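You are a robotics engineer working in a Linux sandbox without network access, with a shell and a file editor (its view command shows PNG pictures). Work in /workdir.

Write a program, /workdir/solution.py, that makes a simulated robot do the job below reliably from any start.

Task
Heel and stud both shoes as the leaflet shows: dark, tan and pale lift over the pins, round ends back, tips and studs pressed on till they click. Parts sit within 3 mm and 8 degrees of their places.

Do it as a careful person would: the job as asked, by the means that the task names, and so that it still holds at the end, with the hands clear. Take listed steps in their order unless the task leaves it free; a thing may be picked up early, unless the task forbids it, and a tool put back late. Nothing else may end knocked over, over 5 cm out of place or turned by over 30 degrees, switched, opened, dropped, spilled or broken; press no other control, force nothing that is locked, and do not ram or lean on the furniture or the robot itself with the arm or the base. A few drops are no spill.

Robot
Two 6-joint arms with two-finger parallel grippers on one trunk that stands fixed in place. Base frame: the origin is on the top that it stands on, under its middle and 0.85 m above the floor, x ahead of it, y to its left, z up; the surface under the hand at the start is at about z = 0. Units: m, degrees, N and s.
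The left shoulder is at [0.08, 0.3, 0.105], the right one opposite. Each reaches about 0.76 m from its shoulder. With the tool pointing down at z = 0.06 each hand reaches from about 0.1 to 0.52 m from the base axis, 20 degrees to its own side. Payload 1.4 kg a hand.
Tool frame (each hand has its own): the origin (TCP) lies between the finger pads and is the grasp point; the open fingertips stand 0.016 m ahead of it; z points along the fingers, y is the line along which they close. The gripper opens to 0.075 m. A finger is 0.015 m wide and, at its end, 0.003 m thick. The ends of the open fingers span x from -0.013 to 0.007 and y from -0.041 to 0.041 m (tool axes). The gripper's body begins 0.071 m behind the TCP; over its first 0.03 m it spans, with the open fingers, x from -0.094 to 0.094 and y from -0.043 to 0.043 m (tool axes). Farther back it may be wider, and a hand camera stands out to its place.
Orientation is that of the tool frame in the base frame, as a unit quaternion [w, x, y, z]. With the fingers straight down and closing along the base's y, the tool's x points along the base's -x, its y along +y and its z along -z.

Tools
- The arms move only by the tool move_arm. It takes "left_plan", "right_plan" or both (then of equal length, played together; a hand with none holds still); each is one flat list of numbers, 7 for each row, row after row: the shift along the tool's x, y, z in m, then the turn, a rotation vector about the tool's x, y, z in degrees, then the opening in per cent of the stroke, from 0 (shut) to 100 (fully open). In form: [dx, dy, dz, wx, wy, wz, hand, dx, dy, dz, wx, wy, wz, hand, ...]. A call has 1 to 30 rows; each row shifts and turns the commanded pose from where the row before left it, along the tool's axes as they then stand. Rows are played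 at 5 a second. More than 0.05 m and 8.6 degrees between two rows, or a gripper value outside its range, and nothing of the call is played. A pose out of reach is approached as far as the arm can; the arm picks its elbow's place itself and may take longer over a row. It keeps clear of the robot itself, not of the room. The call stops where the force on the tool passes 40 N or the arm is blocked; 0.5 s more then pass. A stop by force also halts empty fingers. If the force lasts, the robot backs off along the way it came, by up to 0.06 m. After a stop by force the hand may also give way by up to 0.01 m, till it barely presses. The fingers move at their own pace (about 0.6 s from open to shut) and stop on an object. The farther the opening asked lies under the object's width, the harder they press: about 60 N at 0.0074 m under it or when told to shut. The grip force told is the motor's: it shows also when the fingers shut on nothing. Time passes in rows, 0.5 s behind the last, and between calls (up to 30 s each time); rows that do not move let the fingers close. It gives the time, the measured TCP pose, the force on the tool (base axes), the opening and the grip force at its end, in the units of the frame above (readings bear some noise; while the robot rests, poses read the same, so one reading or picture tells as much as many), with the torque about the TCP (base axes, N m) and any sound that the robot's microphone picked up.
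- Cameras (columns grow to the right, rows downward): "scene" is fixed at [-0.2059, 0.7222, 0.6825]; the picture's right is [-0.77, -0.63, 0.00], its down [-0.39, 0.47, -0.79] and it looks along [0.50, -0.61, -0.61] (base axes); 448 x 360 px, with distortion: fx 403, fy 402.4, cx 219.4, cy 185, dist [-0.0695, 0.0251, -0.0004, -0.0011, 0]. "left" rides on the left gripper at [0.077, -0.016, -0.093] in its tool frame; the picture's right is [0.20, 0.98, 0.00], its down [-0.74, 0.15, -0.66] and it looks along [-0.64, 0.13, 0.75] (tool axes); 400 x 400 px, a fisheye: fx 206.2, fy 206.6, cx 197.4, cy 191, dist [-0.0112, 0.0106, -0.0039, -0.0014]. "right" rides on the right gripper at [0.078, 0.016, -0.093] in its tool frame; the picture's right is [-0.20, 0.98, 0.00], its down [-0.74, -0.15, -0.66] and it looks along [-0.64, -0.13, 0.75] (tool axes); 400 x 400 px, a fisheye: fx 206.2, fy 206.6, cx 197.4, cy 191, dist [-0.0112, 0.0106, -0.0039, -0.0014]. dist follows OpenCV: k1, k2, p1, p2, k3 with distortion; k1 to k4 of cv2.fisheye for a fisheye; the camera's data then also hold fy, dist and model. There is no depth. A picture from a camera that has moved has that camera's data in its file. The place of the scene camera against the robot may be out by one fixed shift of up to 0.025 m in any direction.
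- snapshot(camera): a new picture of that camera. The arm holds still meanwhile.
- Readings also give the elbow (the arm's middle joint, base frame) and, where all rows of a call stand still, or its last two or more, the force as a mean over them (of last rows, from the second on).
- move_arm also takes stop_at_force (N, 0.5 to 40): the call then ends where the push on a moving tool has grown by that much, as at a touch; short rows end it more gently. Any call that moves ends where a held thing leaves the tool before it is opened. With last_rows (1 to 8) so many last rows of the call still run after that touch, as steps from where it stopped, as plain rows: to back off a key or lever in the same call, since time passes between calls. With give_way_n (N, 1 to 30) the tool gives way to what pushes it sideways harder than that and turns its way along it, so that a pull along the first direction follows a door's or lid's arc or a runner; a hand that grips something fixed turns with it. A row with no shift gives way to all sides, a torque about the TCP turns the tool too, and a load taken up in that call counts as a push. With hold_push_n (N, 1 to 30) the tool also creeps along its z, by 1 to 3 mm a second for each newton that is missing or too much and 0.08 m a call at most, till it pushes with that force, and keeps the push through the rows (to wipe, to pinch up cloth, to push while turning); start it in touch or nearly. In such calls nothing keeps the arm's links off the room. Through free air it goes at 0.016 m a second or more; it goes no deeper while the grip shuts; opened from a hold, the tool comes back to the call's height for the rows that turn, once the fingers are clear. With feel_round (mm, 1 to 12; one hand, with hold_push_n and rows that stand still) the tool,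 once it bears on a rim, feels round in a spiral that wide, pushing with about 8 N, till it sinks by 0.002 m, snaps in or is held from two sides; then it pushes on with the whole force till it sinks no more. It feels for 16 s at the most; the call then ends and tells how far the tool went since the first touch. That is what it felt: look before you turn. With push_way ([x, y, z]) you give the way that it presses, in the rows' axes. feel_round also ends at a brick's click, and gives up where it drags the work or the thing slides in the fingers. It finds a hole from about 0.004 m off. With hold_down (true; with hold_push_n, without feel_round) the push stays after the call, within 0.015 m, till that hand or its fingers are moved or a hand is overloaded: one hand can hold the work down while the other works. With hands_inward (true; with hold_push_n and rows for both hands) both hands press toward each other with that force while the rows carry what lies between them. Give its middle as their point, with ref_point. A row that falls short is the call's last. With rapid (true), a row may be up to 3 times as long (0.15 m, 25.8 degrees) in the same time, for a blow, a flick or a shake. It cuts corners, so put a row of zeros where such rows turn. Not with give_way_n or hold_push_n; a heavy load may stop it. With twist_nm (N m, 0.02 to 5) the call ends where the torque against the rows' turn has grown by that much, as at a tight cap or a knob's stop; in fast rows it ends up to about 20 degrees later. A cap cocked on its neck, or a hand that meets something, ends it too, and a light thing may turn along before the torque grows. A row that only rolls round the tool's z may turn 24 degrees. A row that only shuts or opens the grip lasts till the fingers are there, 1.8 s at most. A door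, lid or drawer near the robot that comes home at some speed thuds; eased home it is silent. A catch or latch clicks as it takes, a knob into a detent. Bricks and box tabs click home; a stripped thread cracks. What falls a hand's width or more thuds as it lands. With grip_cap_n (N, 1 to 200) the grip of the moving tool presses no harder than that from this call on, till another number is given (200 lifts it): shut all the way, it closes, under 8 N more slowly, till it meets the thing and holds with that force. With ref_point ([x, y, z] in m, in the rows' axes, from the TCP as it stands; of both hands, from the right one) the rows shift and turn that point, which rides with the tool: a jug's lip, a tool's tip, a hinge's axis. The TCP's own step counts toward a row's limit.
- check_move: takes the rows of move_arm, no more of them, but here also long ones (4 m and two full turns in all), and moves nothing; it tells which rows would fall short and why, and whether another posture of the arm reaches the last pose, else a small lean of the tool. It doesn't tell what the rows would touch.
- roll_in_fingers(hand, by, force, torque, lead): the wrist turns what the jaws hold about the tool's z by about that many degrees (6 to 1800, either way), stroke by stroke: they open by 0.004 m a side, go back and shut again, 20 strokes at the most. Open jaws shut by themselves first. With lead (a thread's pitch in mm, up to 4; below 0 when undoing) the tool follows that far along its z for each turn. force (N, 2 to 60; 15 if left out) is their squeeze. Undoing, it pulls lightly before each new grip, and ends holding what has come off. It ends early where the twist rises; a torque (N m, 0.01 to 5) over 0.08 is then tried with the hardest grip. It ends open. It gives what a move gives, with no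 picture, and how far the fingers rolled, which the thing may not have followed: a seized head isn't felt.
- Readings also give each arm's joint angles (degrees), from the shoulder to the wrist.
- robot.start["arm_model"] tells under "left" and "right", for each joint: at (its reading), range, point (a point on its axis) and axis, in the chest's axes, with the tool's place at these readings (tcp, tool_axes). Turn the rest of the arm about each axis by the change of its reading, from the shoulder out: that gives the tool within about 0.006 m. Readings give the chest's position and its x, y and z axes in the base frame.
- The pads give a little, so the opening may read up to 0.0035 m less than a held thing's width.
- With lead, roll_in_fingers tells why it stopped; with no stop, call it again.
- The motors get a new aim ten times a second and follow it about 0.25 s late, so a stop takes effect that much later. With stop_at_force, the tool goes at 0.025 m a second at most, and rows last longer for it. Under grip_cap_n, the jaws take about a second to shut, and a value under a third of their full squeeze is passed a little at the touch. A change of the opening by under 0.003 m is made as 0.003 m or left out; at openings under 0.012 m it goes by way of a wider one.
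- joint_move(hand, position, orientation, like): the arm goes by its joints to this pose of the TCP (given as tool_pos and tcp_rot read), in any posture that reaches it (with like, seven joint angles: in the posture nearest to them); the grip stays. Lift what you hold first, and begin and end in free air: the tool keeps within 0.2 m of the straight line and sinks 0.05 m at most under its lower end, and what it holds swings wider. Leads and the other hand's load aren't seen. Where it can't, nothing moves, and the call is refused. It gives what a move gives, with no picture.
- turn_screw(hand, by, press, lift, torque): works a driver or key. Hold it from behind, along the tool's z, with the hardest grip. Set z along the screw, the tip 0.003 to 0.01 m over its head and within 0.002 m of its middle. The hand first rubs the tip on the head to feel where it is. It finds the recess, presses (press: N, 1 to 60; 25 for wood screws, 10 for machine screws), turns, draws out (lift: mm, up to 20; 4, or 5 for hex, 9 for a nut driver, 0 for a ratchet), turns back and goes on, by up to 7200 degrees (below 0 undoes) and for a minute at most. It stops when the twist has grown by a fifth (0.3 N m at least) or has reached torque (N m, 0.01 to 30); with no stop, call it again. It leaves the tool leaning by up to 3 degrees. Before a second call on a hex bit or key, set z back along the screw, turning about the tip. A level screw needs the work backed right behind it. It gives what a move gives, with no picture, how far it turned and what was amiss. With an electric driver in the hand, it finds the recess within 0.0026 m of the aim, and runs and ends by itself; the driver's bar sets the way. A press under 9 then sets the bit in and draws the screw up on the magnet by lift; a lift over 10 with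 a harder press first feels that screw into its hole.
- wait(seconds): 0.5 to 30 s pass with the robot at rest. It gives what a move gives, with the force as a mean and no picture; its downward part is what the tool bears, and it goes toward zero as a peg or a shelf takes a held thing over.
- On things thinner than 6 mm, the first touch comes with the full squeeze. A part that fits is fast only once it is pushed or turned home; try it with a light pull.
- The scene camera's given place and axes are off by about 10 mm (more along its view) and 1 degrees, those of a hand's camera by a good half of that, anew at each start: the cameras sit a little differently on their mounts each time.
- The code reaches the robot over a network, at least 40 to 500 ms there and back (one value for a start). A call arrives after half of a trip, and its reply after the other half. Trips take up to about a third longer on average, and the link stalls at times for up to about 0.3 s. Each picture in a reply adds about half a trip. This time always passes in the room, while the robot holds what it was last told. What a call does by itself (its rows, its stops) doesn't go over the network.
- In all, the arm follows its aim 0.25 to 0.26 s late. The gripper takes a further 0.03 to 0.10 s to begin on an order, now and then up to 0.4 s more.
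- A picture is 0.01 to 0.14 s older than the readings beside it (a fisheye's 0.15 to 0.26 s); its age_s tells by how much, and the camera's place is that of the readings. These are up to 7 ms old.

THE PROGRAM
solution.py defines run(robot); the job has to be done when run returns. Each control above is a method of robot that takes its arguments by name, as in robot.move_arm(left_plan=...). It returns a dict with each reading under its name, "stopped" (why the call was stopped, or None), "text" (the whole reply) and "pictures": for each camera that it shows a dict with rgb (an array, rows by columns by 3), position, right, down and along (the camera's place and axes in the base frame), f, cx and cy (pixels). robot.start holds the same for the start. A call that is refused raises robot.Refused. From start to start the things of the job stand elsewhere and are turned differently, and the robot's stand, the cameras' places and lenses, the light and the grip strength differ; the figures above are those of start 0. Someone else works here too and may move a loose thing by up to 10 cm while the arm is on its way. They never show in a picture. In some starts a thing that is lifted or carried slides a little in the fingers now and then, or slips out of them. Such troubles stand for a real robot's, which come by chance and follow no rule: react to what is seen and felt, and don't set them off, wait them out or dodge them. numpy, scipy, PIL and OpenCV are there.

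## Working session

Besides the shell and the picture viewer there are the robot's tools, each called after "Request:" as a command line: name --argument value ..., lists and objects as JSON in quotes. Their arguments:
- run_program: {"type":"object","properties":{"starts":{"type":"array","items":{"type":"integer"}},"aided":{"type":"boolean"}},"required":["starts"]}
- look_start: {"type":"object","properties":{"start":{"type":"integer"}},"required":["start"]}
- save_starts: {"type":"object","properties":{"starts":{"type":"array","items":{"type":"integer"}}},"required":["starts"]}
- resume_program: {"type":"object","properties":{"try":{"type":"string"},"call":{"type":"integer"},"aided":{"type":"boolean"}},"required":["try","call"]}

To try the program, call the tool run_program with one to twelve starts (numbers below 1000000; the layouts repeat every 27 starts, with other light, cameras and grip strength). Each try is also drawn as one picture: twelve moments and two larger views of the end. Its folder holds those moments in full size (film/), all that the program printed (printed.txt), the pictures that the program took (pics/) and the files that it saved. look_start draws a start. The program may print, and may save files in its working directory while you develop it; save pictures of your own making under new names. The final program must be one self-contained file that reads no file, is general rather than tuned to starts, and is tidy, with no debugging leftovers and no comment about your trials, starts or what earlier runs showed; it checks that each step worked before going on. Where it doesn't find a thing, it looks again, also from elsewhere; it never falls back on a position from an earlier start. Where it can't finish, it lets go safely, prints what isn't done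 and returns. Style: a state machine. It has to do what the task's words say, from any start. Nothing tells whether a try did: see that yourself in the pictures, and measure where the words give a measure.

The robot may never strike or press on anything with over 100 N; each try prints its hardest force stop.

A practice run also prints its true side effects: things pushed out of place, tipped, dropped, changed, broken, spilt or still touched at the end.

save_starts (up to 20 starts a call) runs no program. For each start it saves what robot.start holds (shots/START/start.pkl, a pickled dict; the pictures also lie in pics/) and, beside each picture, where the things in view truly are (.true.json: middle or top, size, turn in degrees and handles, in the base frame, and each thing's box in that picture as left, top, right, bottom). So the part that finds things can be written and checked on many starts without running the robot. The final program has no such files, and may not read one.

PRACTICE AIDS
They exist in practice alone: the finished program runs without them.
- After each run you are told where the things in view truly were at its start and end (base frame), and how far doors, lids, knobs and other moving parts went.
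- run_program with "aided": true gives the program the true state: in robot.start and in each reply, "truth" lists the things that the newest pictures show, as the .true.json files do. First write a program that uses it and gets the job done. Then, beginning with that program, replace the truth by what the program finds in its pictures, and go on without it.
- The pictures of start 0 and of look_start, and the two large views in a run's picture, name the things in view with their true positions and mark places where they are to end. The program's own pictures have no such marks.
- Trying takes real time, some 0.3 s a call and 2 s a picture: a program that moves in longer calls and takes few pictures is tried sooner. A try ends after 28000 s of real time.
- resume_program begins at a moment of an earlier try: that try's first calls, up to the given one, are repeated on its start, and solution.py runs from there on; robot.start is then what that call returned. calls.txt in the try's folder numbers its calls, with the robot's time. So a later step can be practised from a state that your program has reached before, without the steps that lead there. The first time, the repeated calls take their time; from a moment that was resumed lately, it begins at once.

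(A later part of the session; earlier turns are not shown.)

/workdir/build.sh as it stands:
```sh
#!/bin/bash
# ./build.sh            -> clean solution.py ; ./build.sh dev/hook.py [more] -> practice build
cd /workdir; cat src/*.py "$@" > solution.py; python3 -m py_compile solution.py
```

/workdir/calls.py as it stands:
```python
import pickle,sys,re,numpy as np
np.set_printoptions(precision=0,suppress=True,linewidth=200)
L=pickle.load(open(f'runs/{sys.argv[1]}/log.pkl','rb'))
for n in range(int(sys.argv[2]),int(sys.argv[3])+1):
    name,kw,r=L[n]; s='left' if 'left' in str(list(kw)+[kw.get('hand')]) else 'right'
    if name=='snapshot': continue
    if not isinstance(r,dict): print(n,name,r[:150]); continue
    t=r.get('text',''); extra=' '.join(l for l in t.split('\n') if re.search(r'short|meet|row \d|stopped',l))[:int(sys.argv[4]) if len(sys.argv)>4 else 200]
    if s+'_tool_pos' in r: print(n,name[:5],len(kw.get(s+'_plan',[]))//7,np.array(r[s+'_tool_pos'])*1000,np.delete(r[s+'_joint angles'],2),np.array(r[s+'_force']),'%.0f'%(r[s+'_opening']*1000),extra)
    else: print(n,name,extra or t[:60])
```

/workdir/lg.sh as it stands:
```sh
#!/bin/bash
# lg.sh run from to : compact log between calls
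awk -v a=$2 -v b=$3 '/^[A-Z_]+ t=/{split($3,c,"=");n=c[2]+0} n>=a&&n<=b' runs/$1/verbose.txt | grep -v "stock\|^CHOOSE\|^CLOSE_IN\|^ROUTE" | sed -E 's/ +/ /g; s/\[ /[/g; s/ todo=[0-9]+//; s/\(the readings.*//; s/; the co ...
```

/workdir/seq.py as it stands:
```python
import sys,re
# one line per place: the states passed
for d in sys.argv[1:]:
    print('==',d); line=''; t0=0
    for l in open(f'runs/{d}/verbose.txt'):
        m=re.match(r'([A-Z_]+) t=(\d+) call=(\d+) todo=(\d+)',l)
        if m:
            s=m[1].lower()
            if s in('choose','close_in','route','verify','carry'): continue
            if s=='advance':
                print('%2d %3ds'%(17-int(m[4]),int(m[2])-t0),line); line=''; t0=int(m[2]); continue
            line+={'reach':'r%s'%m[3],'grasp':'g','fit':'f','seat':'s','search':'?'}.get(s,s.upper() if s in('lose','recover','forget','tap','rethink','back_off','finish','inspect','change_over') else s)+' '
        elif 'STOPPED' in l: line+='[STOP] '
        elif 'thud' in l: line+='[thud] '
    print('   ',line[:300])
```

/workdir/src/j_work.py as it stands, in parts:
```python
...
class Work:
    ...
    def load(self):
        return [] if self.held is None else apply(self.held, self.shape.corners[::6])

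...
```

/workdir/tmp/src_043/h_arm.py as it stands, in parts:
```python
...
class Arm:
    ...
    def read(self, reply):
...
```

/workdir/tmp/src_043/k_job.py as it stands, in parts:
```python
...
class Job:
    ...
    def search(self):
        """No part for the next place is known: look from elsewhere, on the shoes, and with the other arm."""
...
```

Request:
run_program --starts '[57,1003,1005,133,127,300,304,309]' --aided true

```text
start 57: the program ran to its end; ended at 1016 s after 791 calls; force stops 0; side effects: none; picture: runs/043_start57/film.png
truly, at the start (base frame, m): shoe jack middle [0.235, 0.058, 0.07], turned -90.0 degrees; dark heel lift middle [0.15, 0.358, 0.009], turned -165.0 degrees; tan heel lift middle [0.308, 0.369, 0.013], turned -92.0 degrees; pale heel lift middle [0.389, 0.383, 0.013], turned -64.0 degrees; dark heel lift middle [0.303, 0.274, 0.013], turned -92.0 degrees; tan heel lift middle [0.388, 0.271, 0.013], turned -92.0 degrees; pale heel lift middle [0.227, 0.258, 0.013], turned 103.0 degrees; rubber heel tip middle [0.165, 0.468, 0.009], turned -51.0 degrees; sole stud middle [0.221, -0.153, 0.008], turned -109.0 degrees; sole stud middle [0.157, -0.198, 0.008], turned 151.0 degrees; sole stud middle [0.26, -0.191, 0.016], turned -154.0 degrees; sole stud middle [0.22, -0.133, 0.008], turned 87.0 degrees; rubber heel tip middle [0.307, 0.466, 0.013], turned 60.0 degrees; sole stud middle [0.372, -0.153, 0.008], turned -114.0 degrees; sole stud middle [0.342, -0.328, 0.008], turned -68.0 degrees; sole stud middle [0.25, -0.353, 0.016], turned 111.0 degrees
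truly, at the end (base frame, m): shoe jack middle [0.235, 0.058, 0.07], turned -90.0 degrees; dark heel lift middle [0.146, -0.042, 0.11], turned -90.0 degrees; tan heel lift middle [0.147, -0.042, 0.12], turned -90.0 degrees; pale heel lift middle [0.148, 0.158, 0.13], turned -89.0 degrees; dark heel lift middle [0.147, 0.158, 0.11], turned -90.0 degrees; tan heel lift middle [0.147, 0.158, 0.12], turned -90.0 degrees; pale heel lift middle [0.148, -0.042, 0.13], turned -90.0 degrees; rubber heel tip middle [0.149, -0.042, 0.14], turned -89.0 degrees; sole stud middle [0.259, -0.063, 0.137], turned 24.0 degrees; sole stud middle [0.259, -0.021, 0.137], turned 78.0 degrees; sole stud middle [0.301, 0.176, 0.137], turned -122.0 degrees; sole stud middle [0.301, 0.14, 0.137], turned 92.0 degrees; rubber heel tip middle [0.149, 0.158, 0.14], turned -90.0 degrees; sole stud middle [0.301, -0.024, 0.137], turned -97.0 degrees; sole stud middle [0.301, -0.06, 0.137], turned -18.0 degrees; sole stud middle [0.259, 0.137, 0.137], turned -155.0 degrees
Both shoes are heeled and studded.
real 1393 robot 1016 cpu 121 {'rethink': 4, 'back_off': 1, 'grasp': 21, 'turn': 5, 'fit': 17, 'tap': 2, 'recover': 1, 'change_over': 1}

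start 1003: the program ran to its end; ended at 1820 s after 1491 calls; force stops 0; side effects: none; picture: runs/043_start1003/film.png
truly, at the start (base frame, m): shoe jack middle [0.231, 0.053, 0.07], turned -91.0 degrees; dark heel lift middle [0.175, 0.343, 0.011], turned 165.0 degrees; tan heel lift middle [0.311, 0.363, 0.013], turned -90.0 degrees; pale heel lift middle [0.402, 0.34, 0.013], turned -5.0 degrees; dark heel lift middle [0.31, 0.268, 0.013], turned -90.0 degrees; tan heel lift middle [0.394, 0.268, 0.013], turned -90.0 degrees; pale heel lift middle [0.228, 0.268, 0.013], turned -90.0 degrees; rubber heel tip middle [0.19, 0.462, 0.013], turned 92.0 degrees; sole stud middle [0.19, -0.173, 0.017], turned 80.0 degrees; sole stud middle [0.183, -0.293, 0.016], turned 20.0 degrees; sole stud middle [0.358, -0.199, 0.008], turned -30.0 degrees; rubber heel tip middle [0.357, 0.458, 0.013], turned -90.0 degrees; sole stud middle [0.277, -0.152, 0.009], turned -177.0 degrees; sole stud middle [0.169, -0.157, 0.008], turned -168.0 degrees; sole stud middle [0.313, -0.252, 0.015], turned -12.0 degrees; sole stud middle [0.257, -0.303, 0.017], turned -94.0 degrees
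truly, at the end (base frame, m): shoe jack middle [0.231, 0.053, 0.07], turned -91.0 degrees; dark heel lift middle [0.141, -0.045, 0.11], turned -91.0 degrees; tan heel lift middle [0.142, -0.046, 0.12], turned -91.0 degrees; pale heel lift middle [0.146, 0.154, 0.13], turned -90.0 degrees; dark heel lift middle [0.144, 0.154, 0.11], turned -89.0 degrees; tan heel lift middle [0.145, 0.154, 0.12], turned -89.0 degrees; pale heel lift middle [0.143, -0.046, 0.13], turned -91.0 degrees; rubber heel tip middle [0.147, 0.154, 0.14], turned -91.0 degrees; sole stud middle [0.257, 0.131, 0.137], turned -176.0 degrees; sole stud middle [0.296, -0.031, 0.137], turned 2.0 degrees; sole stud middle [0.299, 0.133, 0.137], turned 122.0 degrees; sole stud middle [0.299, 0.169, 0.137], turned 13.0 degrees; rubber heel tip middle [0.144, -0.046, 0.14], turned -91.0 degrees; sole stud middle [0.254, -0.027, 0.137], turned 135.0 degrees; sole stud middle [0.257, 0.173, 0.137], turned 150.0 degrees; sole stud middle [0.295, -0.067, 0.137], turned 19.0 degrees
truly, parts that move: label printer print button slides from 0 (shut) to 2 (open) mm: -0 at the start, -0 to -0 on the way, -0 at the end; label printer power switch turns from -7 (shut) to 7 (open) degrees: -7 at the start, -7 to -7 on the way, -7 at the end; eyelet press ram slides from 0 (shut) to 22 (open) mm: -0 at the start, -0 to -0 on the way, -0 at the end; parcel scale tare button slides from 0 (shut) to 2 (open) mm: -0 at the start, -0 to -0 on the way, -0 at the end; work table second drawer slides from 0 (shut) to 296 (open) mm: 0 at the start, 0 to 0 on the way, 0 at the end; work table third drawer slides from 0 (shut) to 296 (open) mm: 0 at the start, 0 to 0 on the way, 0 at the end; eyelet press lever turns from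 0 (shut) to 50 (open) degrees: -0 at the start, -0 to -0 on the way, -0 at the end
Both shoes are heeled and studded.
real 2610 robot 1820 cpu 309 {'search': 27, 'rethink': 4, 'back_off': 6, 'forget': 7, 'grasp': 35, 'turn': 16, 'fit': 25, 'tap': 6, 'change_over': 2}

start 1005: the program ran to its end; ended at 1260 s after 970 calls; force stops 0; side effects: none; picture: runs/043_start1005/film.png
truly, at the start (base frame, m): shoe jack middle [0.279, 0.045, 0.07], turned -92.0 degrees; dark heel lift middle [0.239, 0.28, 0.013], turned -144.0 degrees; tan heel lift middle [0.36, 0.363, 0.013], turned -90.0 degrees; pale heel lift middle [0.445, 0.363, 0.013], turned -90.0 degrees; dark heel lift middle [0.359, 0.268, 0.013], turned -90.0 degrees; tan heel lift middle [0.444, 0.268, 0.013], turned -90.0 degrees; pale heel lift middle [0.235, 0.471, 0.013], turned 140.0 degrees; rubber heel tip middle [0.317, 0.458, 0.013], turned -90.0 degrees; sole stud middle [0.211, -0.235, 0.009], turned -91.0 degrees; sole stud middle [0.27, -0.247, 0.02], turned -90.0 degrees; sole stud middle [0.301, -0.278, 0.016], turned 89.0 degrees; sole stud middle [0.408, -0.373, 0.008], turned 126.0 degrees; rubber heel tip middle [0.415, 0.453, 0.013], turned 4.0 degrees; sole stud middle [0.315, -0.41, 0.008], turned 153.0 degrees; sole stud middle [0.396, -0.322, 0.008], turned 62.0 degrees; sole stud middle [0.357, -0.405, 0.008], turned 21.0 degrees
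truly, at the end (base frame, m): shoe jack middle [0.279, 0.045, 0.07], turned -92.0 degrees; dark heel lift middle [0.187, -0.051, 0.11], turned -92.0 degrees; tan heel lift middle [0.187, -0.051, 0.12], turned -91.0 degrees; pale heel lift middle [0.188, -0.052, 0.13], turned -91.0 degrees; dark heel lift middle [0.194, 0.148, 0.11], turned -92.0 degrees; tan heel lift middle [0.195, 0.148, 0.12], turned -91.0 degrees; pale heel lift middle [0.197, 0.149, 0.13], turned -92.0 degrees; rubber heel tip middle [0.189, -0.052, 0.14], turned -91.0 degrees; sole stud middle [0.308, 0.165, 0.137], turned -33.0 degrees; sole stud middle [0.35, 0.16, 0.137], turned 142.0 degrees; rubber heel tip middle [0.197, 0.148, 0.14], turned -92.0 degrees; sole stud middle [0.341, -0.04, 0.137], turned -45.0 degrees; sole stud middle [0.306, 0.123, 0.137], turned -9.0 degrees; stud board middle [0.304, -0.272, 0.009], turned -90.0 degrees; heel board middle [0.36, 0.363, 0.004], turned -90.0 degrees; eyelet press ram middle [0.37, -0.48, 0.109], slid to -0.0 (shut 0.0, open 0.022)
truly, parts that move: parcel scale tare button slides from 0 (shut) to 2 (open) mm: -0 at the start, -0 to -0 on the way, -0 at the end; eyelet press ram slides from 0 (shut) to 22 (open) mm: -0 at the start, -0 to -0 on the way, -0 at the end; label printer power switch turns from -7 (shut) to 7 (open) degrees: -7 at the start, -7 to -7 on the way, -7 at the end; label printer print button slides from 0 (shut) to 2 (open) mm: -0 at the start, -0 to -0 on the way, -0 at the end; work table second drawer slides from 0 (shut) to 296 (open) mm: 0 at the start, 0 to 0 on the way, 0 at the end; work table third drawer slides from 0 (shut) to 296 (open) mm: 0 at the start, 0 to 0 on the way, 0 at the end; eyelet press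 lever turns from 0 (shut) to 50 (open) degrees: -0 at the start, -0 to -0 on the way, -0 at the end
Both shoes are heeled and studded.
real 1636 robot 1260 cpu 143 {'search': 2, 'rethink': 3, 'back_off': 3, 'grasp': 27, 'turn': 11, 'fit': 20, 'tap': 3, 'change_over': 1}

start 133: the program ran to its end; ended at 1054 s after 796 calls; force stops 0; side effects: none; picture: runs/043_start133/film.png
truly, at the start (base frame, m): shoe jack middle [0.285, 0.058, 0.07], turned -90.0 degrees; dark heel lift middle [0.174, 0.276, 0.005], turned -122.0 degrees; tan heel lift middle [0.224, 0.477, 0.011], turned -140.0 degrees; pale heel lift middle [0.445, 0.363, 0.013], turned -90.0 degrees; dark heel lift middle [0.359, 0.268, 0.013], turned -90.0 degrees; tan heel lift middle [0.444, 0.268, 0.013], turned -90.0 degrees; pale heel lift middle [0.313, 0.379, 0.013], turned 34.0 degrees; rubber heel tip middle [0.317, 0.458, 0.013], turned -90.0 degrees; sole stud middle [0.276, -0.136, 0.008], turned -137.0 degrees; sole stud middle [0.309, -0.261, 0.016], turned 86.0 degrees; sole stud middle [0.391, -0.403, 0.008], turned -82.0 degrees; rubber heel tip middle [0.407, 0.458, 0.013], turned -90.0 degrees; sole stud middle [0.212, -0.134, 0.008], turned 20.0 degrees; sole stud middle [0.416, -0.293, 0.008], turned 117.0 degrees; sole stud middle [0.305, -0.36, 0.016], turned -176.0 degrees; heel board middle [0.36, 0.363, 0.004], turned -90.0 degrees
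truly, at the end (base frame, m): shoe jack middle [0.285, 0.058, 0.07], turned -90.0 degrees; dark heel lift middle [0.197, -0.043, 0.11], turned -90.0 degrees; tan heel lift middle [0.197, -0.042, 0.12], turned -89.0 degrees; pale heel lift middle [0.198, -0.042, 0.13], turned -89.0 degrees; dark heel lift middle [0.196, 0.158, 0.11], turned -90.0 degrees; tan heel lift middle [0.197, 0.158, 0.12], turned -89.0 degrees; pale heel lift middle [0.198, 0.158, 0.13], turned -90.0 degrees; rubber heel tip middle [0.199, -0.042, 0.14], turned -90.0 degrees; sole stud middle [0.309, -0.063, 0.137], turned -36.0 degrees; sole stud middle [0.351, 0.176, 0.137], turned 137.0 degrees; sole stud middle [0.351, -0.06, 0.137], turned -1.0 degrees; sole stud middle [0.351, -0.024, 0.137], turned 51.0 degrees; rubber heel tip middle [0.199, 0.158, 0.14], turned -90.0 degrees; sole stud middle [0.309, 0.137, 0.137], turned 14.0 degrees; sole stud middle [0.351, 0.14, 0.137], turned 158.0 degrees; sole stud middle [0.309, 0.179, 0.137], turned -95.0 degrees
truly, parts that move: eyelet press ram slides from 0 (shut) to 22 (open) mm: -0 at the start, -0 to -0 on the way, -0 at the end; label printer print button slides from 0 (shut) to 2 (open) mm: -0 at the start, -0 to -0 on the way, -0 at the end; label printer power switch turns from -7 (shut) to 7 (open) degrees: -7 at the start, -7 to -7 on the way, -7 at the end; work table second drawer slides from 0 (shut) to 296 (open) mm: 0 at the start, 0 to 0 on the way, 0 at the end
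Both shoes are heeled and studded.
real 1405 robot 1054 cpu 110 {'grasp': 24, 'turn': 9, 'fit': 17, 'tap': 2, 'recover': 2, 'change_over': 1}

start 127: the program ran to its end; ended at 1166 s after 967 calls; force stops 0; side effects: none; picture: runs/043_start127/film.png
truly, at the start (base frame, m): shoe jack middle [0.285, 0.058, 0.07], turned -90.0 degrees; dark heel lift middle [0.184, 0.291, 0.005], turned 131.0 degrees; tan heel lift middle [0.244, 0.471, 0.013], turned -73.0 degrees; pale heel lift middle [0.446, 0.394, 0.013], turned -34.0 degrees; dark heel lift middle [0.359, 0.268, 0.013], turned -90.0 degrees; tan heel lift middle [0.442, 0.287, 0.013], turned 78.0 degrees; pale heel lift middle [0.284, 0.25, 0.013], turned -3.0 degrees; rubber heel tip middle [0.282, 0.359, 0.013], turned -15.0 degrees; sole stud middle [0.188, -0.16, 0.008], turned -99.0 degrees; sole stud middle [0.209, -0.217, 0.008], turned 38.0 degrees; sole stud middle [0.285, -0.197, 0.015], turned 90.0 degrees; sole stud middle [0.37, -0.218, 0.016], turned -66.0 degrees; rubber heel tip middle [0.356, 0.394, 0.013], turned 173.0 degrees; sole stud middle [0.419, -0.154, 0.008], turned 120.0 degrees; sole stud middle [0.401, -0.3, 0.008], turned 25.0 degrees; sole stud middle [0.426, -0.365, 0.008], turned 19.0 degrees
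truly, at the end (base frame, m): shoe jack middle [0.285, 0.058, 0.07], turned -90.0 degrees; dark heel lift middle [0.196, -0.042, 0.11], turned -90.0 degrees; tan heel lift middle [0.197, -0.042, 0.12], turned -90.0 degrees; pale heel lift middle [0.198, 0.158, 0.13], turned -90.0 degrees; dark heel lift middle [0.196, 0.158, 0.11], turned -90.0 degrees; tan heel lift middle [0.197, 0.157, 0.12], turned -90.0 degrees; pale heel lift middle [0.198, -0.042, 0.13], turned -90.0 degrees; rubber heel tip middle [0.199, 0.158, 0.14], turned -91.0 degrees; sole stud middle [0.309, -0.021, 0.137], turned 110.0 degrees; sole stud middle [0.351, -0.024, 0.137], turned 15.0 degrees; sole stud middle [0.309, -0.063, 0.137], turned 104.0 degrees; rubber heel tip middle [0.199, -0.042, 0.14], turned -90.0 degrees; sole stud middle [0.351, -0.06, 0.137], turned 8.0 degrees; stud board middle [0.296, -0.26, 0.009], turned -90.0 degrees; heel board middle [0.36, 0.363, 0.004], turned -90.0 degrees; eyelet press ram middle [0.37, -0.48, 0.109], slid to -0.0 (shut 0.0, open 0.022)
truly, parts that move: eyelet press ram slides from 0 (shut) to 22 (open) mm: -0 at the start, -0 to -0 on the way, -0 at the end
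Both shoes are heeled and studded.
real 1633 robot 1166 cpu 118 {'search': 3, 'rethink': 6, 'back_off': 2, 'grasp': 23, 'turn': 7, 'fit': 19, 'tap': 3, 'change_over': 1}

start 300: the program ran to its end; ended at 1104 s after 714 calls; force stops 0; side effects: none; picture: runs/043_start300/film.png
truly, at the start (base frame, m): shoe jack middle [0.235, 0.058, 0.07], turned -90.0 degrees; dark heel lift middle [0.15, 0.358, 0.009], turned -165.0 degrees; tan heel lift middle [0.308, 0.369, 0.013], turned -92.0 degrees; pale heel lift middle [0.389, 0.383, 0.013], turned -64.0 degrees; dark heel lift middle [0.303, 0.274, 0.013], turned -92.0 degrees; tan heel lift middle [0.388, 0.271, 0.013], turned -92.0 degrees; pale heel lift middle [0.227, 0.258, 0.013], turned 103.0 degrees; rubber heel tip middle [0.165, 0.468, 0.009], turned -51.0 degrees; sole stud middle [0.221, -0.153, 0.008], turned -109.0 degrees; sole stud middle [0.157, -0.198, 0.008], turned 151.0 degrees; sole stud middle [0.26, -0.191, 0.016], turned -154.0 degrees; sole stud middle [0.22, -0.133, 0.008], turned 87.0 degrees; rubber heel tip middle [0.307, 0.466, 0.013], turned 60.0 degrees; sole stud middle [0.372, -0.153, 0.008], turned -114.0 degrees; sole stud middle [0.342, -0.328, 0.008], turned -68.0 degrees; sole stud middle [0.25, -0.353, 0.016], turned 111.0 degrees
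truly, at the end (base frame, m): shoe jack middle [0.235, 0.058, 0.07], turned -90.0 degrees; dark heel lift middle [0.146, -0.042, 0.11], turned -90.0 degrees; tan heel lift middle [0.147, -0.042, 0.12], turned -90.0 degrees; pale heel lift middle [0.148, 0.158, 0.13], turned -90.0 degrees; dark heel lift middle [0.146, 0.158, 0.11], turned -88.0 degrees; tan heel lift middle [0.147, 0.158, 0.12], turned -88.0 degrees; pale heel lift middle [0.148, -0.042, 0.13], turned -90.0 degrees; rubber heel tip middle [0.149, -0.042, 0.14], turned -89.0 degrees; sole stud middle [0.301, -0.06, 0.137], turned -179.0 degrees; sole stud middle [0.259, 0.179, 0.137], turned -118.0 degrees; sole stud middle [0.301, -0.024, 0.137], turned 81.0 degrees; rubber heel tip middle [0.149, 0.158, 0.14], turned -90.0 degrees; sole stud middle [0.301, 0.176, 0.137], turned -80.0 degrees; sole stud middle [0.259, 0.137, 0.137], turned 3.0 degrees; sole stud middle [0.259, -0.021, 0.137], turned -165.0 degrees; sole stud middle [0.301, 0.14, 0.137], turned 74.0 degrees
truly, parts that move: label printer print button slides from 0 (shut) to 2 (open) mm: -0 at the start, -0 to -0 on the way, -0 at the end; label printer power switch turns from -7 (shut) to 7 (open) degrees: -7 at the start, -7 to -7 on the way, -7 at the end; eyelet press ram slides from 0 (shut) to 22 (open) mm: -0 at the start, -0 to -0 on the way, -0 at the end; parcel scale tare button slides from 0 (shut) to 2 (open) mm: -0 at the start, -0 to -0 on the way, -0 at the end
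Both shoes are heeled and studded.
real 1413 robot 1104 cpu 114 {'forget': 1, 'grasp': 23, 'turn': 7, 'fit': 16, 'tap': 1, 'recover': 1, 'change_over': 1}

start 304: the program ran to its end; ended at 1043 s after 700 calls; force stops 0; side effects: none; picture: runs/043_start304/film.png
truly, at the start (base frame, m): shoe jack middle [0.235, 0.058, 0.07], turned -90.0 degrees; dark heel lift middle [0.186, 0.453, 0.013], turned 168.0 degrees; tan heel lift middle [0.247, 0.362, 0.013], turned 123.0 degrees; pale heel lift middle [0.399, 0.348, 0.013], turned 123.0 degrees; dark heel lift middle [0.309, 0.268, 0.013], turned -90.0 degrees; tan heel lift middle [0.394, 0.268, 0.013], turned -90.0 degrees; pale heel lift middle [0.228, 0.268, 0.013], turned -90.0 degrees; rubber heel tip middle [0.267, 0.458, 0.013], turned -90.0 degrees; sole stud middle [0.252, -0.297, 0.016], turned 167.0 degrees; sole stud middle [0.254, -0.248, 0.016], turned -172.0 degrees; rubber heel tip middle [0.368, 0.462, 0.013], turned 70.0 degrees; sole stud middle [0.325, -0.149, 0.008], turned 168.0 degrees; sole stud middle [0.249, -0.349, 0.016], turned -137.0 degrees; sole stud middle [0.126, -0.155, 0.008], turned -67.0 degrees; sole stud middle [0.364, -0.207, 0.008], turned 5.0 degrees; shoe leaflet middle [0.55, 0.258, 0.133], turned -90.0 degrees
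truly, at the end (base frame, m): shoe jack middle [0.235, 0.058, 0.07], turned -90.0 degrees; dark heel lift middle [0.147, -0.042, 0.11], turned -90.0 degrees; tan heel lift middle [0.147, -0.042, 0.12], turned -90.0 degrees; pale heel lift middle [0.148, -0.042, 0.13], turned -89.0 degrees; dark heel lift middle [0.146, 0.158, 0.11], turned -89.0 degrees; tan heel lift middle [0.147, 0.158, 0.12], turned -89.0 degrees; pale heel lift middle [0.148, 0.158, 0.13], turned -90.0 degrees; rubber heel tip middle [0.149, -0.042, 0.14], turned -90.0 degrees; sole stud middle [0.301, -0.024, 0.137], turned 142.0 degrees; sole stud middle [0.301, 0.14, 0.137], turned -114.0 degrees; sole stud middle [0.259, 0.137, 0.137], turned -101.0 degrees; rubber heel tip middle [0.149, 0.158, 0.14], turned -90.0 degrees; sole stud middle [0.259, 0.179, 0.137], turned -39.0 degrees; sole stud middle [0.301, 0.176, 0.137], turned 51.0 degrees; heel board middle [0.31, 0.363, 0.004], turned -90.0 degrees; stud board middle [0.254, -0.272, 0.009], turned -90.0 degrees
truly, parts that move: label printer print button slides from 0 (shut) to 2 (open) mm: -0 at the start, -0 to -0 on the way, -0 at the end; label printer power switch turns from -7 (shut) to 7 (open) degrees: -7 at the start, -7 to -7 on the way, -7 at the end; eyelet press ram slides from 0 (shut) to 22 (open) mm: -0 at the start, -0 to -0 on the way, -0 at the end; eyelet press lever turns from 0 (shut) to 50 (open) degrees: -0 at the start, -0 to -0 on the way, -0 at the end; parcel scale tare button slides from 0 (shut) to 2 (open) mm: -0 at the start, -0 to -0 on the way, -0 at the end
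Both shoes are heeled and studded.
real 1352 robot 1043 cpu 98 {'search': 2, 'forget': 1, 'grasp': 22, 'turn': 6, 'fit': 18, 'tap': 1, 'change_over': 1}

start 309: the program ran to its end; ended at 914 s after 700 calls; force stops 0; side effects: none; picture: runs/043_start309/film.png
truly, at the start (base frame, m): shoe jack middle [0.235, 0.058, 0.07], turned -90.0 degrees; dark heel lift middle [0.143, 0.456, 0.005], turned -156.0 degrees; tan heel lift middle [0.317, 0.456, 0.013], turned 20.0 degrees; pale heel lift middle [0.396, 0.363, 0.013], turned -90.0 degrees; dark heel lift middle [0.315, 0.377, 0.013], turned 10.0 degrees; tan heel lift middle [0.389, 0.288, 0.013], turned 61.0 degrees; pale heel lift middle [0.263, 0.269, 0.013], turned -14.0 degrees; rubber heel tip middle [0.238, 0.449, 0.013], turned 178.0 degrees; sole stud middle [0.249, -0.199, 0.016], turned 25.0 degrees; sole stud middle [0.169, -0.191, 0.008], turned 177.0 degrees; sole stud middle [0.157, -0.266, 0.008], turned 72.0 degrees; sole stud middle [0.347, -0.36, 0.008], turned -143.0 degrees; rubber heel tip middle [0.231, 0.349, 0.013], turned -41.0 degrees; sole stud middle [0.29, -0.388, 0.008], turned 138.0 degrees; sole stud middle [0.227, -0.392, 0.008], turned -159.0 degrees; sole stud middle [0.271, -0.155, 0.008], turned 129.0 degrees
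truly, at the end (base frame, m): shoe jack middle [0.235, 0.058, 0.07], turned -90.0 degrees; dark heel lift middle [0.146, -0.042, 0.11], turned -89.0 degrees; tan heel lift middle [0.147, -0.042, 0.12], turned -90.0 degrees; pale heel lift middle [0.149, -0.042, 0.13], turned -90.0 degrees; rubber heel tip middle [0.149, -0.042, 0.14], turned -89.0 degrees; sole stud middle [0.259, 0.179, 0.137], turned 75.0 degrees; sole stud middle [0.301, 0.176, 0.137], turned -60.0 degrees; sole stud middle [0.259, 0.137, 0.137], turned -56.0 degrees; sole stud middle [0.301, 0.14, 0.137], turned 149.0 degrees; heel board middle [0.31, 0.363, 0.004], turned -90.0 degrees; stud board middle [0.255, -0.272, 0.009], turned -90.0 degrees; eyelet press ram middle [0.32, -0.48, 0.109], slid to -0.0 (shut 0.0, open 0.022); eyelet press lever middle [0.295, -0.48, 0.299], turned to -0.0 degrees (shut 0.0, open 50.0); shoe leaflet middle [0.55, 0.258, 0.133], turned -90.0 degrees; label printer power switch middle [0.54, -0.21, 0.073], turned to -7.0 degrees (shut -7.0, open 7.0); ball of yarn middle [0.23, 0.58, 0.03], turned 90.0 degrees
truly, parts that move: eyelet press ram slides from 0 (shut) to 22 (open) mm: -0 at the start, -0 to -0 on the way, -0 at the end; work table third drawer slides from 0 (shut) to 296 (open) mm: 0 at the start, 0 to 0 on the way, 0 at the end; parcel scale tare button slides from 0 (shut) to 2 (open) mm: -0 at the start, -0 to -0 on the way, -0 at the end; label printer print button slides from 0 (shut) to 2 (open) mm: -0 at the start, -0 to -0 on the way, -0 at the end; label printer power switch turns from -7 (shut) to 7 (open) degrees: -7 at the start, -7 to -7 on the way, -7 at the end; eyelet press lever turns from 0 (shut) to 50 (open) degrees: -0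 at the start, -0 to -0 on the way, -0 at the end
Both shoes are heeled and studded.
real 1244 robot 914 cpu 92 {'grasp': 21, 'turn': 5, 'fit': 19, 'tap': 1, 'change_over': 1}
```

```bash
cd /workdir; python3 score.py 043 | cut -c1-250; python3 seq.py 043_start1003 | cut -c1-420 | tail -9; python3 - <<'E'
import pickle,glob,re
for d in sorted(glob.glob('runs/04[23]_start*')):
    for k,(name,kw,r) in enumerate(pickle.load(open(d+'/log.pkl','rb'))):
        if isinstance(r,dict):
            m=[l for l in str(r.get('text')).split('\n') if 'leant' in l or 'forearm' in l or 'thud' in l]
            if m: print(d[5:],k,m[0][:90])
E
grep -h -B1 "^RECOVER" runs/043_*/verbose.txt | grep RAISE | cut -c1-100
```

```text
043_start1003 net 10 ('missing 1', [])
043_start1005 net 10 OK
043_start127 net 10 OK
043_start133 net 10 OK
043_start300 net 10 OK
043_start304 net 10 OK
043_start309 net 10 OK
043_start57 net 10 ('missing 1', [])
Counter({"'snap'": 81, "'thud'": 1, "'pop'": 1})
Counter({'stopped in row 4 (right hand): the arm was blocked (hand on something outside); the commanded pose is now the measured one': 4})
 9 223s CHANGE_OVER calibrate survey r380 BACK_OFF r396 g turn r418 g f s [thud] INSPECT survey r481 g f s TAP 
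10  37s r521 g f s 
11  92s r550 BACK_OFF r566 g turn r587 g f s TAP 
12 263s r627 g turn r648 RETHINK r653 g f s INSPECT r706 g turn r727 g turn r748 g f miss f miss calibrate f s [STOP] TAP 
13 170s r829 BACK_OFF r845 g turn r872 g turn r900 g turn r927 g f s TAP 
14 114s r968 RETHINK r980 g turn r1005 g turn r1026 g f s TAP 
15 100s r1065 RETHINK r1070 BACK_OFF r1086 RETHINK ? r1096 g turn r1117 g f s TAP 
16 428s ? ? ? ? ? ? ? ? ? ? ? ? ? ? r1196 FORGET r1201 FORGET ? ? r1214 FORGET ? INSPECT r1239 FORGET ? CHANGE_OVER calibrate survey ? ? ? ? ? ? ? r1303 g BACK_OFF r1321 FORGET ? r1330 BACK_OFF r1339 FORGET r1344 FORGET r1349 g f miss f miss calibrate turn r1408 g f miss f miss turn r1457 g f s 
    FINISH 
043_start1003 446 heard: thud
   RAISE fell short
   RAISE fell short
   RAISE fell short
   RAISE fell short
```

```bash
cd /workdir && ./lg.sh 043_start1003 418 450 170; cat score.py | head -50
```

```text
REACH t=473 call=418
 plan stud [383.4 -308.5 8.9] 16:243/-7
 locate True o36 #424 [383.4 -307.6 6.8] off [-2.5 -0.9 56.3] | err [4.9 4.1 -2.8] tilt 42/41
 locate True o36 #426 [383.4 -307.7 7.3] off [-0.5 -0.2 15.9] | err [5. 3.8 -2.3] tilt 42/41
 settle 7.3 -> 9.2 board 46
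 locate True o34 #428 [383.6 -307.6 9.3] off [0.2 -0.8 -0.9] | err [5.3 3.6 -0.3] tilt 42/41
GRASP t=489 call=428
 measure True o15 #431 open 16.6 [1. -0.6 11.9] slant 32
CARRY t=492 call=431
 measure True o16 #435 open 16.6 [1.2 -1.1 11.6] slant 32
 jack True 0.68/15/h4/s1.0 #435 held at [0.7 2. 17.8] | err [3.2 0.4 -1.4] tilt 14/19
FIT t=501 call=435
 measure True o13 #437 open 16.6 [1.1 -0.6 11.6] slant 34
 jack True 0.70/16/h3/s1.0 #437 held at [0.3 2.3 8.4] | err [2.7 0.7 -1.8] tilt 13/19
 measure True o18 #441 open 17.5 [1.2 -0.8 11.6] slant 30
 jack True 0.70/16/h3/s1.4 #441 held at [1.6 -1. 1.7] | err [1.9 0.9 -1.6] tilt 7/13
 thread True [0. 0.] [1.6 -1. 1.7] | err [1.9 0.9 -1.6] tilt 7/13
SEAT t=511 call=441
 press (10,) [-0.2 -0.3 0.4 -0. 0.1 -0.1] [-2.6, -6.3, 8.4]
 HEARD thud call 446
VERIFY t=518 call=448
 jack True 0.67/14/h4/s2.0 #449
 in_place False o0 #449 | err [-147.7 -141.5 127.7] tilt 0/90
INSPECT t=518 call=449
 find_jack True 0.90/84/h4/s0.7 [243.5 38.7 -0. ]
 jack True 0.95/61/h2/s1.0 #457
 jack True 0.90/46/h7/s1.2 #461
 jack True 0.65/13/h4/s0.6 #465
 in_place False o0 #465 | err [-147.4 -141.9 127.7] tilt 0/90
 jack True 0.92/54/h8/s0.9 #469
"""Strict score of aided runs from the last truth seen of each place, plus sounds."""
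import pickle,sys,glob,collections,numpy as np
sounds=collections.Counter(); stops=collections.Counter()
for d in sorted(sum((glob.glob(f'/workdir/runs/{a}*') for a in sys.argv[1:]),[])):
    try: L=pickle.load(open(d+'/log.pkl','rb'))
    except Exception as e: print(d,'no log'); continue
    j=[x for x in L[0][2].get('truth') or [] if 'jack' in x['name']]
    heard=[(n,r['heard']) for n,(a,k,r) in enumerate(L) if isinstance(r,dict) and r.get('heard')]
    for n,h in heard: sounds[repr(h)]+=1
    for a,k,r in L:
        if isinstance(r,dict) and r.get('stopped'): stops[r['stopped']]+=1
    net=sum(str(h).count('snap')-str(h).count('pop') for n,h in heard)
    if not j: print(d[-14:],'net clicks',net); continue
    j=j[0]; c=np.array(j['centre'])*1000; a=np.radians(j['yaw']+90); R=np.array([[np.cos(a),-np.sin(a)],[np.sin(a),np.cos(a)]])
    places={}
    for s in (1,-1):
        for x,y in ((67,18),(25,21)):
            for t in (1,-1): places['stud',s,x,t]=(np.r_[c[:2]+R@[x,s*99.85+t*y],137],'sole stud')
        for nm,x,z in (('dark',-87.6,110),('tan',-86.7,120),('pale',-85.7,130),('tip',-84.7,140)):
            places[nm,s]=(np.r_[c[:2]+R@[x,s*99.85],z],nm)
    last={}
    for a_,k,r in L:
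        if isinstance(r,dict) and r.get('truth'):
            for key,(p,nm) in places.items():
                for x in r['truth']:
                    if nm in x['name'] and np.linalg.norm(np.array(x['centre'])*1000-p)<9: last[key]=(np.array(x['centre'])*1000-p,x.get('tilt'),x['yaw'])
    bad=[(k,np.round(v[0],1).tolist(),v[1]) for k,v in last.items() if abs(v[0][2])>0.5 or np.linalg.norm(v[0][:2])>2.6 or (v[1] or 0)>3]
    miss=[k for k in places if k not in last]
    print(d.split('/')[-1],'net',net,'OK' if not bad and not miss else ('missing %d'%len(miss),bad[:3]))
print(sounds); print(stops)
```

```bash
cd /workdir && python3 calls.py 043_start1003 438 448 60; python3 - <<'E'
import glob,re,collections,numpy as np
# outcome of each stud seat by how cocked the stud was
rows=[]
for d in sorted(glob.glob('/workdir/runs/03[5-7]_start*')+glob.glob('/workdir/runs/04[23]_start*')):
    V=open(d+'/verbose.txt').read().split('\n')
    for i,l in enumerate(V):
        if l.startswith('SEAT') and int(l.split('todo=')[1])<=8:
            th=[x for x in V[i-3:i] if 'thread' in x]; me=[x for x in V[i-6:i] if 'measure' in x]
            if not th or not me or 'tilt' not in th[-1]: continue
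            op=float(me[-1].split('open')[1].split()[0]); t=re.search(r'tilt (\d+)/(\d+)',th[-1])
            v=re.findall(r'\[(.*?)\]',th[-1]); at=np.array(v[1].split(),float); er=np.array(v[2].split(),float)
            j=i+1; ev=[]
            while j<len(V) and not V[j].startswith(('ADVANCE','REACH','FINISH')):
                if V[j][:1].isupper(): ev.append(V[j].split()[0][:3])
                elif 'HEARD' in V[j]: ev.append(V[j].split()[1])
                j+=1
            rows.append((d[-14:].split('/')[-1],l.split()[2],op,int(t.group(1)),int(t.group(2)),at,er,'LOST' if V[j].startswith('REACH') else 'tap' if 'TAP' in ev else 'ok',ev))
print(len(rows))
for lo,hi in ((0,16.6),(16.6,17.2),(17.2,17.8),(17.8,30)):
    R=[r for r in rows if lo<r[2]<=hi]; print(lo,hi,collections.Counter(r[7] for r in R))
for r in rows:
    if r[7]=='LOST' or 'thud' in r[8]: print(*r[:7],' '.join(r[8]))
E
```

```text
438 move_ 4 [313. 149. 143.] [61. 25. 78. 35. 90. -0.] [3. 7. 2.] 17 
439 move_ 13 [312. 143. 139.] [61. 23. 82. 32. 91. -1.] [7. 8. 5.] 18 
440 move_ 14 [315. 144. 144.] [61. 37. 54. 58. 91. -1.] [-4. -8.  4.] 18 
442 move_ 1 [315. 144. 144.] [61. 37. 54. 58. 91. -1.] [-2. -4.  4.] 18 
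443 move_ 2 [315. 144. 144.] [61. 37. 54. 58. 92. -1.] [ 2.  5. 12.] 18 
444 move_ 2 [315. 143. 144.] [61. 37. 54. 58. 92. -1.] [-3. -6.  8.] 18 
445 move_ 1 [315. 144. 144.] [61. 37. 54. 58. 91. -0.] [ 0. -1.  8.] 18 
446 move_ 1 [316. 143. 144.] [61. 37. 54. 58. 92. -0.] [-1. -1.  8.] 27 
447 move_ 6 [315. 143. 168.] [60. 40. 44. 66. 91. -0.] [ -7. -13.  -8.] 27 
448 joint 0 [315. 143. 168.] [60. 40. 44. 66. 91. -0.] [-4. -6. -4.] 27 
370
0 16.6 Counter({'ok': 156, 'tap': 101, 'LOST': 2})
16.6 17.2 Counter({'ok': 69, 'tap': 30, 'LOST': 1})
17.2 17.8 Counter({'tap': 6, 'LOST': 2, 'ok': 1})
17.8 30 Counter({'tap': 2})
035_start153 call=854 16.4 5 6 [-2.9 -3.7  3.3] [ 4.3  2.7 -3. ] VER TAP thud VER INS SUR CHO
035_start162 call=394 15.8 1 5 [-3.4 -3.5  1. ] [ 5.6  6.5 -5.3] VER INS TAP VER INS CHO
037_start253 call=444 16.8 1 4 [0.3 2.4 1.8] [ 5.1  5.8 -4.5] VER TAP VER INS CHO
043_start1003 call=441 17.5 7 13 [ 1.6 -1.   1.7] [ 1.9  0.9 -1.6] thud VER INS SUR CHO
043_start1003 call=677 17.5 7 17 [ 1.8 -0.8  2.1] [ 1.   0.9 -1.2] VER INS CHO
```

```bash
cd /workdir && ./build.sh && wc solution.py && awk 'length>120' solution.py | wc -l && grep -n -i -E "hook|truth|pickle|open\(|verbose|debug|TODO" solution.py | head; diff -r src tmp/src_043 && echo same; python3 tmp/dry.py 0 2>&1 | tail -5
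```

```text
  2558  15456 123964 solution.py
0
1309:    def is_open(self, point):
1903:            part.low = part.on_shoe or self.bench.ground.is_open(part.middle)
2133:        self.todo = self.jack.places()
2150:        return self.todo[0][0]
2276:        work.prepare(*self.todo[0])
2468:            self.doubts.append(self.name(self.todo[0]))
2491:        self.jack.fitted.append(self.todo.pop(0))
2496:        if not self.todo:
2520:        if self.stops >= self.MOST_STOPS or not self.todo:
2551:        if self.todo:
same
Not done: dark lift on the left shoe, dark lift on the right shoe, tan lift on the left shoe, tan lift on the right shoe, pale lift on the left shoe, pale lift on the right shoe, tip on the left shoe, tip on the right shoe, stud on the left shoe, stud on the left shoe, stud on the left shoe, stud on the left shoe, stud on the right shoe, stud on the right shoe, stud on the right shoe, stud on the right shoe
```

```bash
cd /workdir && wc -l src/* && grep -n "def \|^class " src/k_job.py
```

```text
   102 src/a_geometry.py
   100 src/b_chain.py
   136 src/c_view.py
   166 src/d_shapes.py
   105 src/e_align.py
   111 src/f_belief.py
   219 src/g_find.py
   218 src/h_arm.py
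   354 src/i_bench.py
   596 src/j_work.py
   451 src/k_job.py
  2558 total
5:class Job:
24:    def __init__(self, robot):
34:    def arm(self):
38:    def bench(self):
42:    def shape(self):
46:    def fast(self):
50:    def run(self):
63:    def calibrate(self):
69:    def sight_jack(self):
94:    def survey(self):
101:    def inspect(self):
122:    def take_stock(self, T):
136:    def search(self):
151:    def change_over(self):
159:    def choose(self):
181:    def reach(self):
204:    def grip_suits(self, planned):
211:    def rethink(self):
216:    def forget(self):
221:    def close_in(self):
248:    def back_off(self):
258:    def grasp(self):
274:    def route(self):
285:    def turn(self):
305:    def carry(self):
314:    def fit(self):
322:    def miss(self):
334:    def seat(self):
347:    def verify(self):
356:    def judge(self, there):
364:    def tap(self):
382:    def advance(self):
394:    def lose(self):
402:    def recover(self):
422:    def finish(self):
437:    def name(item):
441:    def report(self):
450:def run(robot):
```

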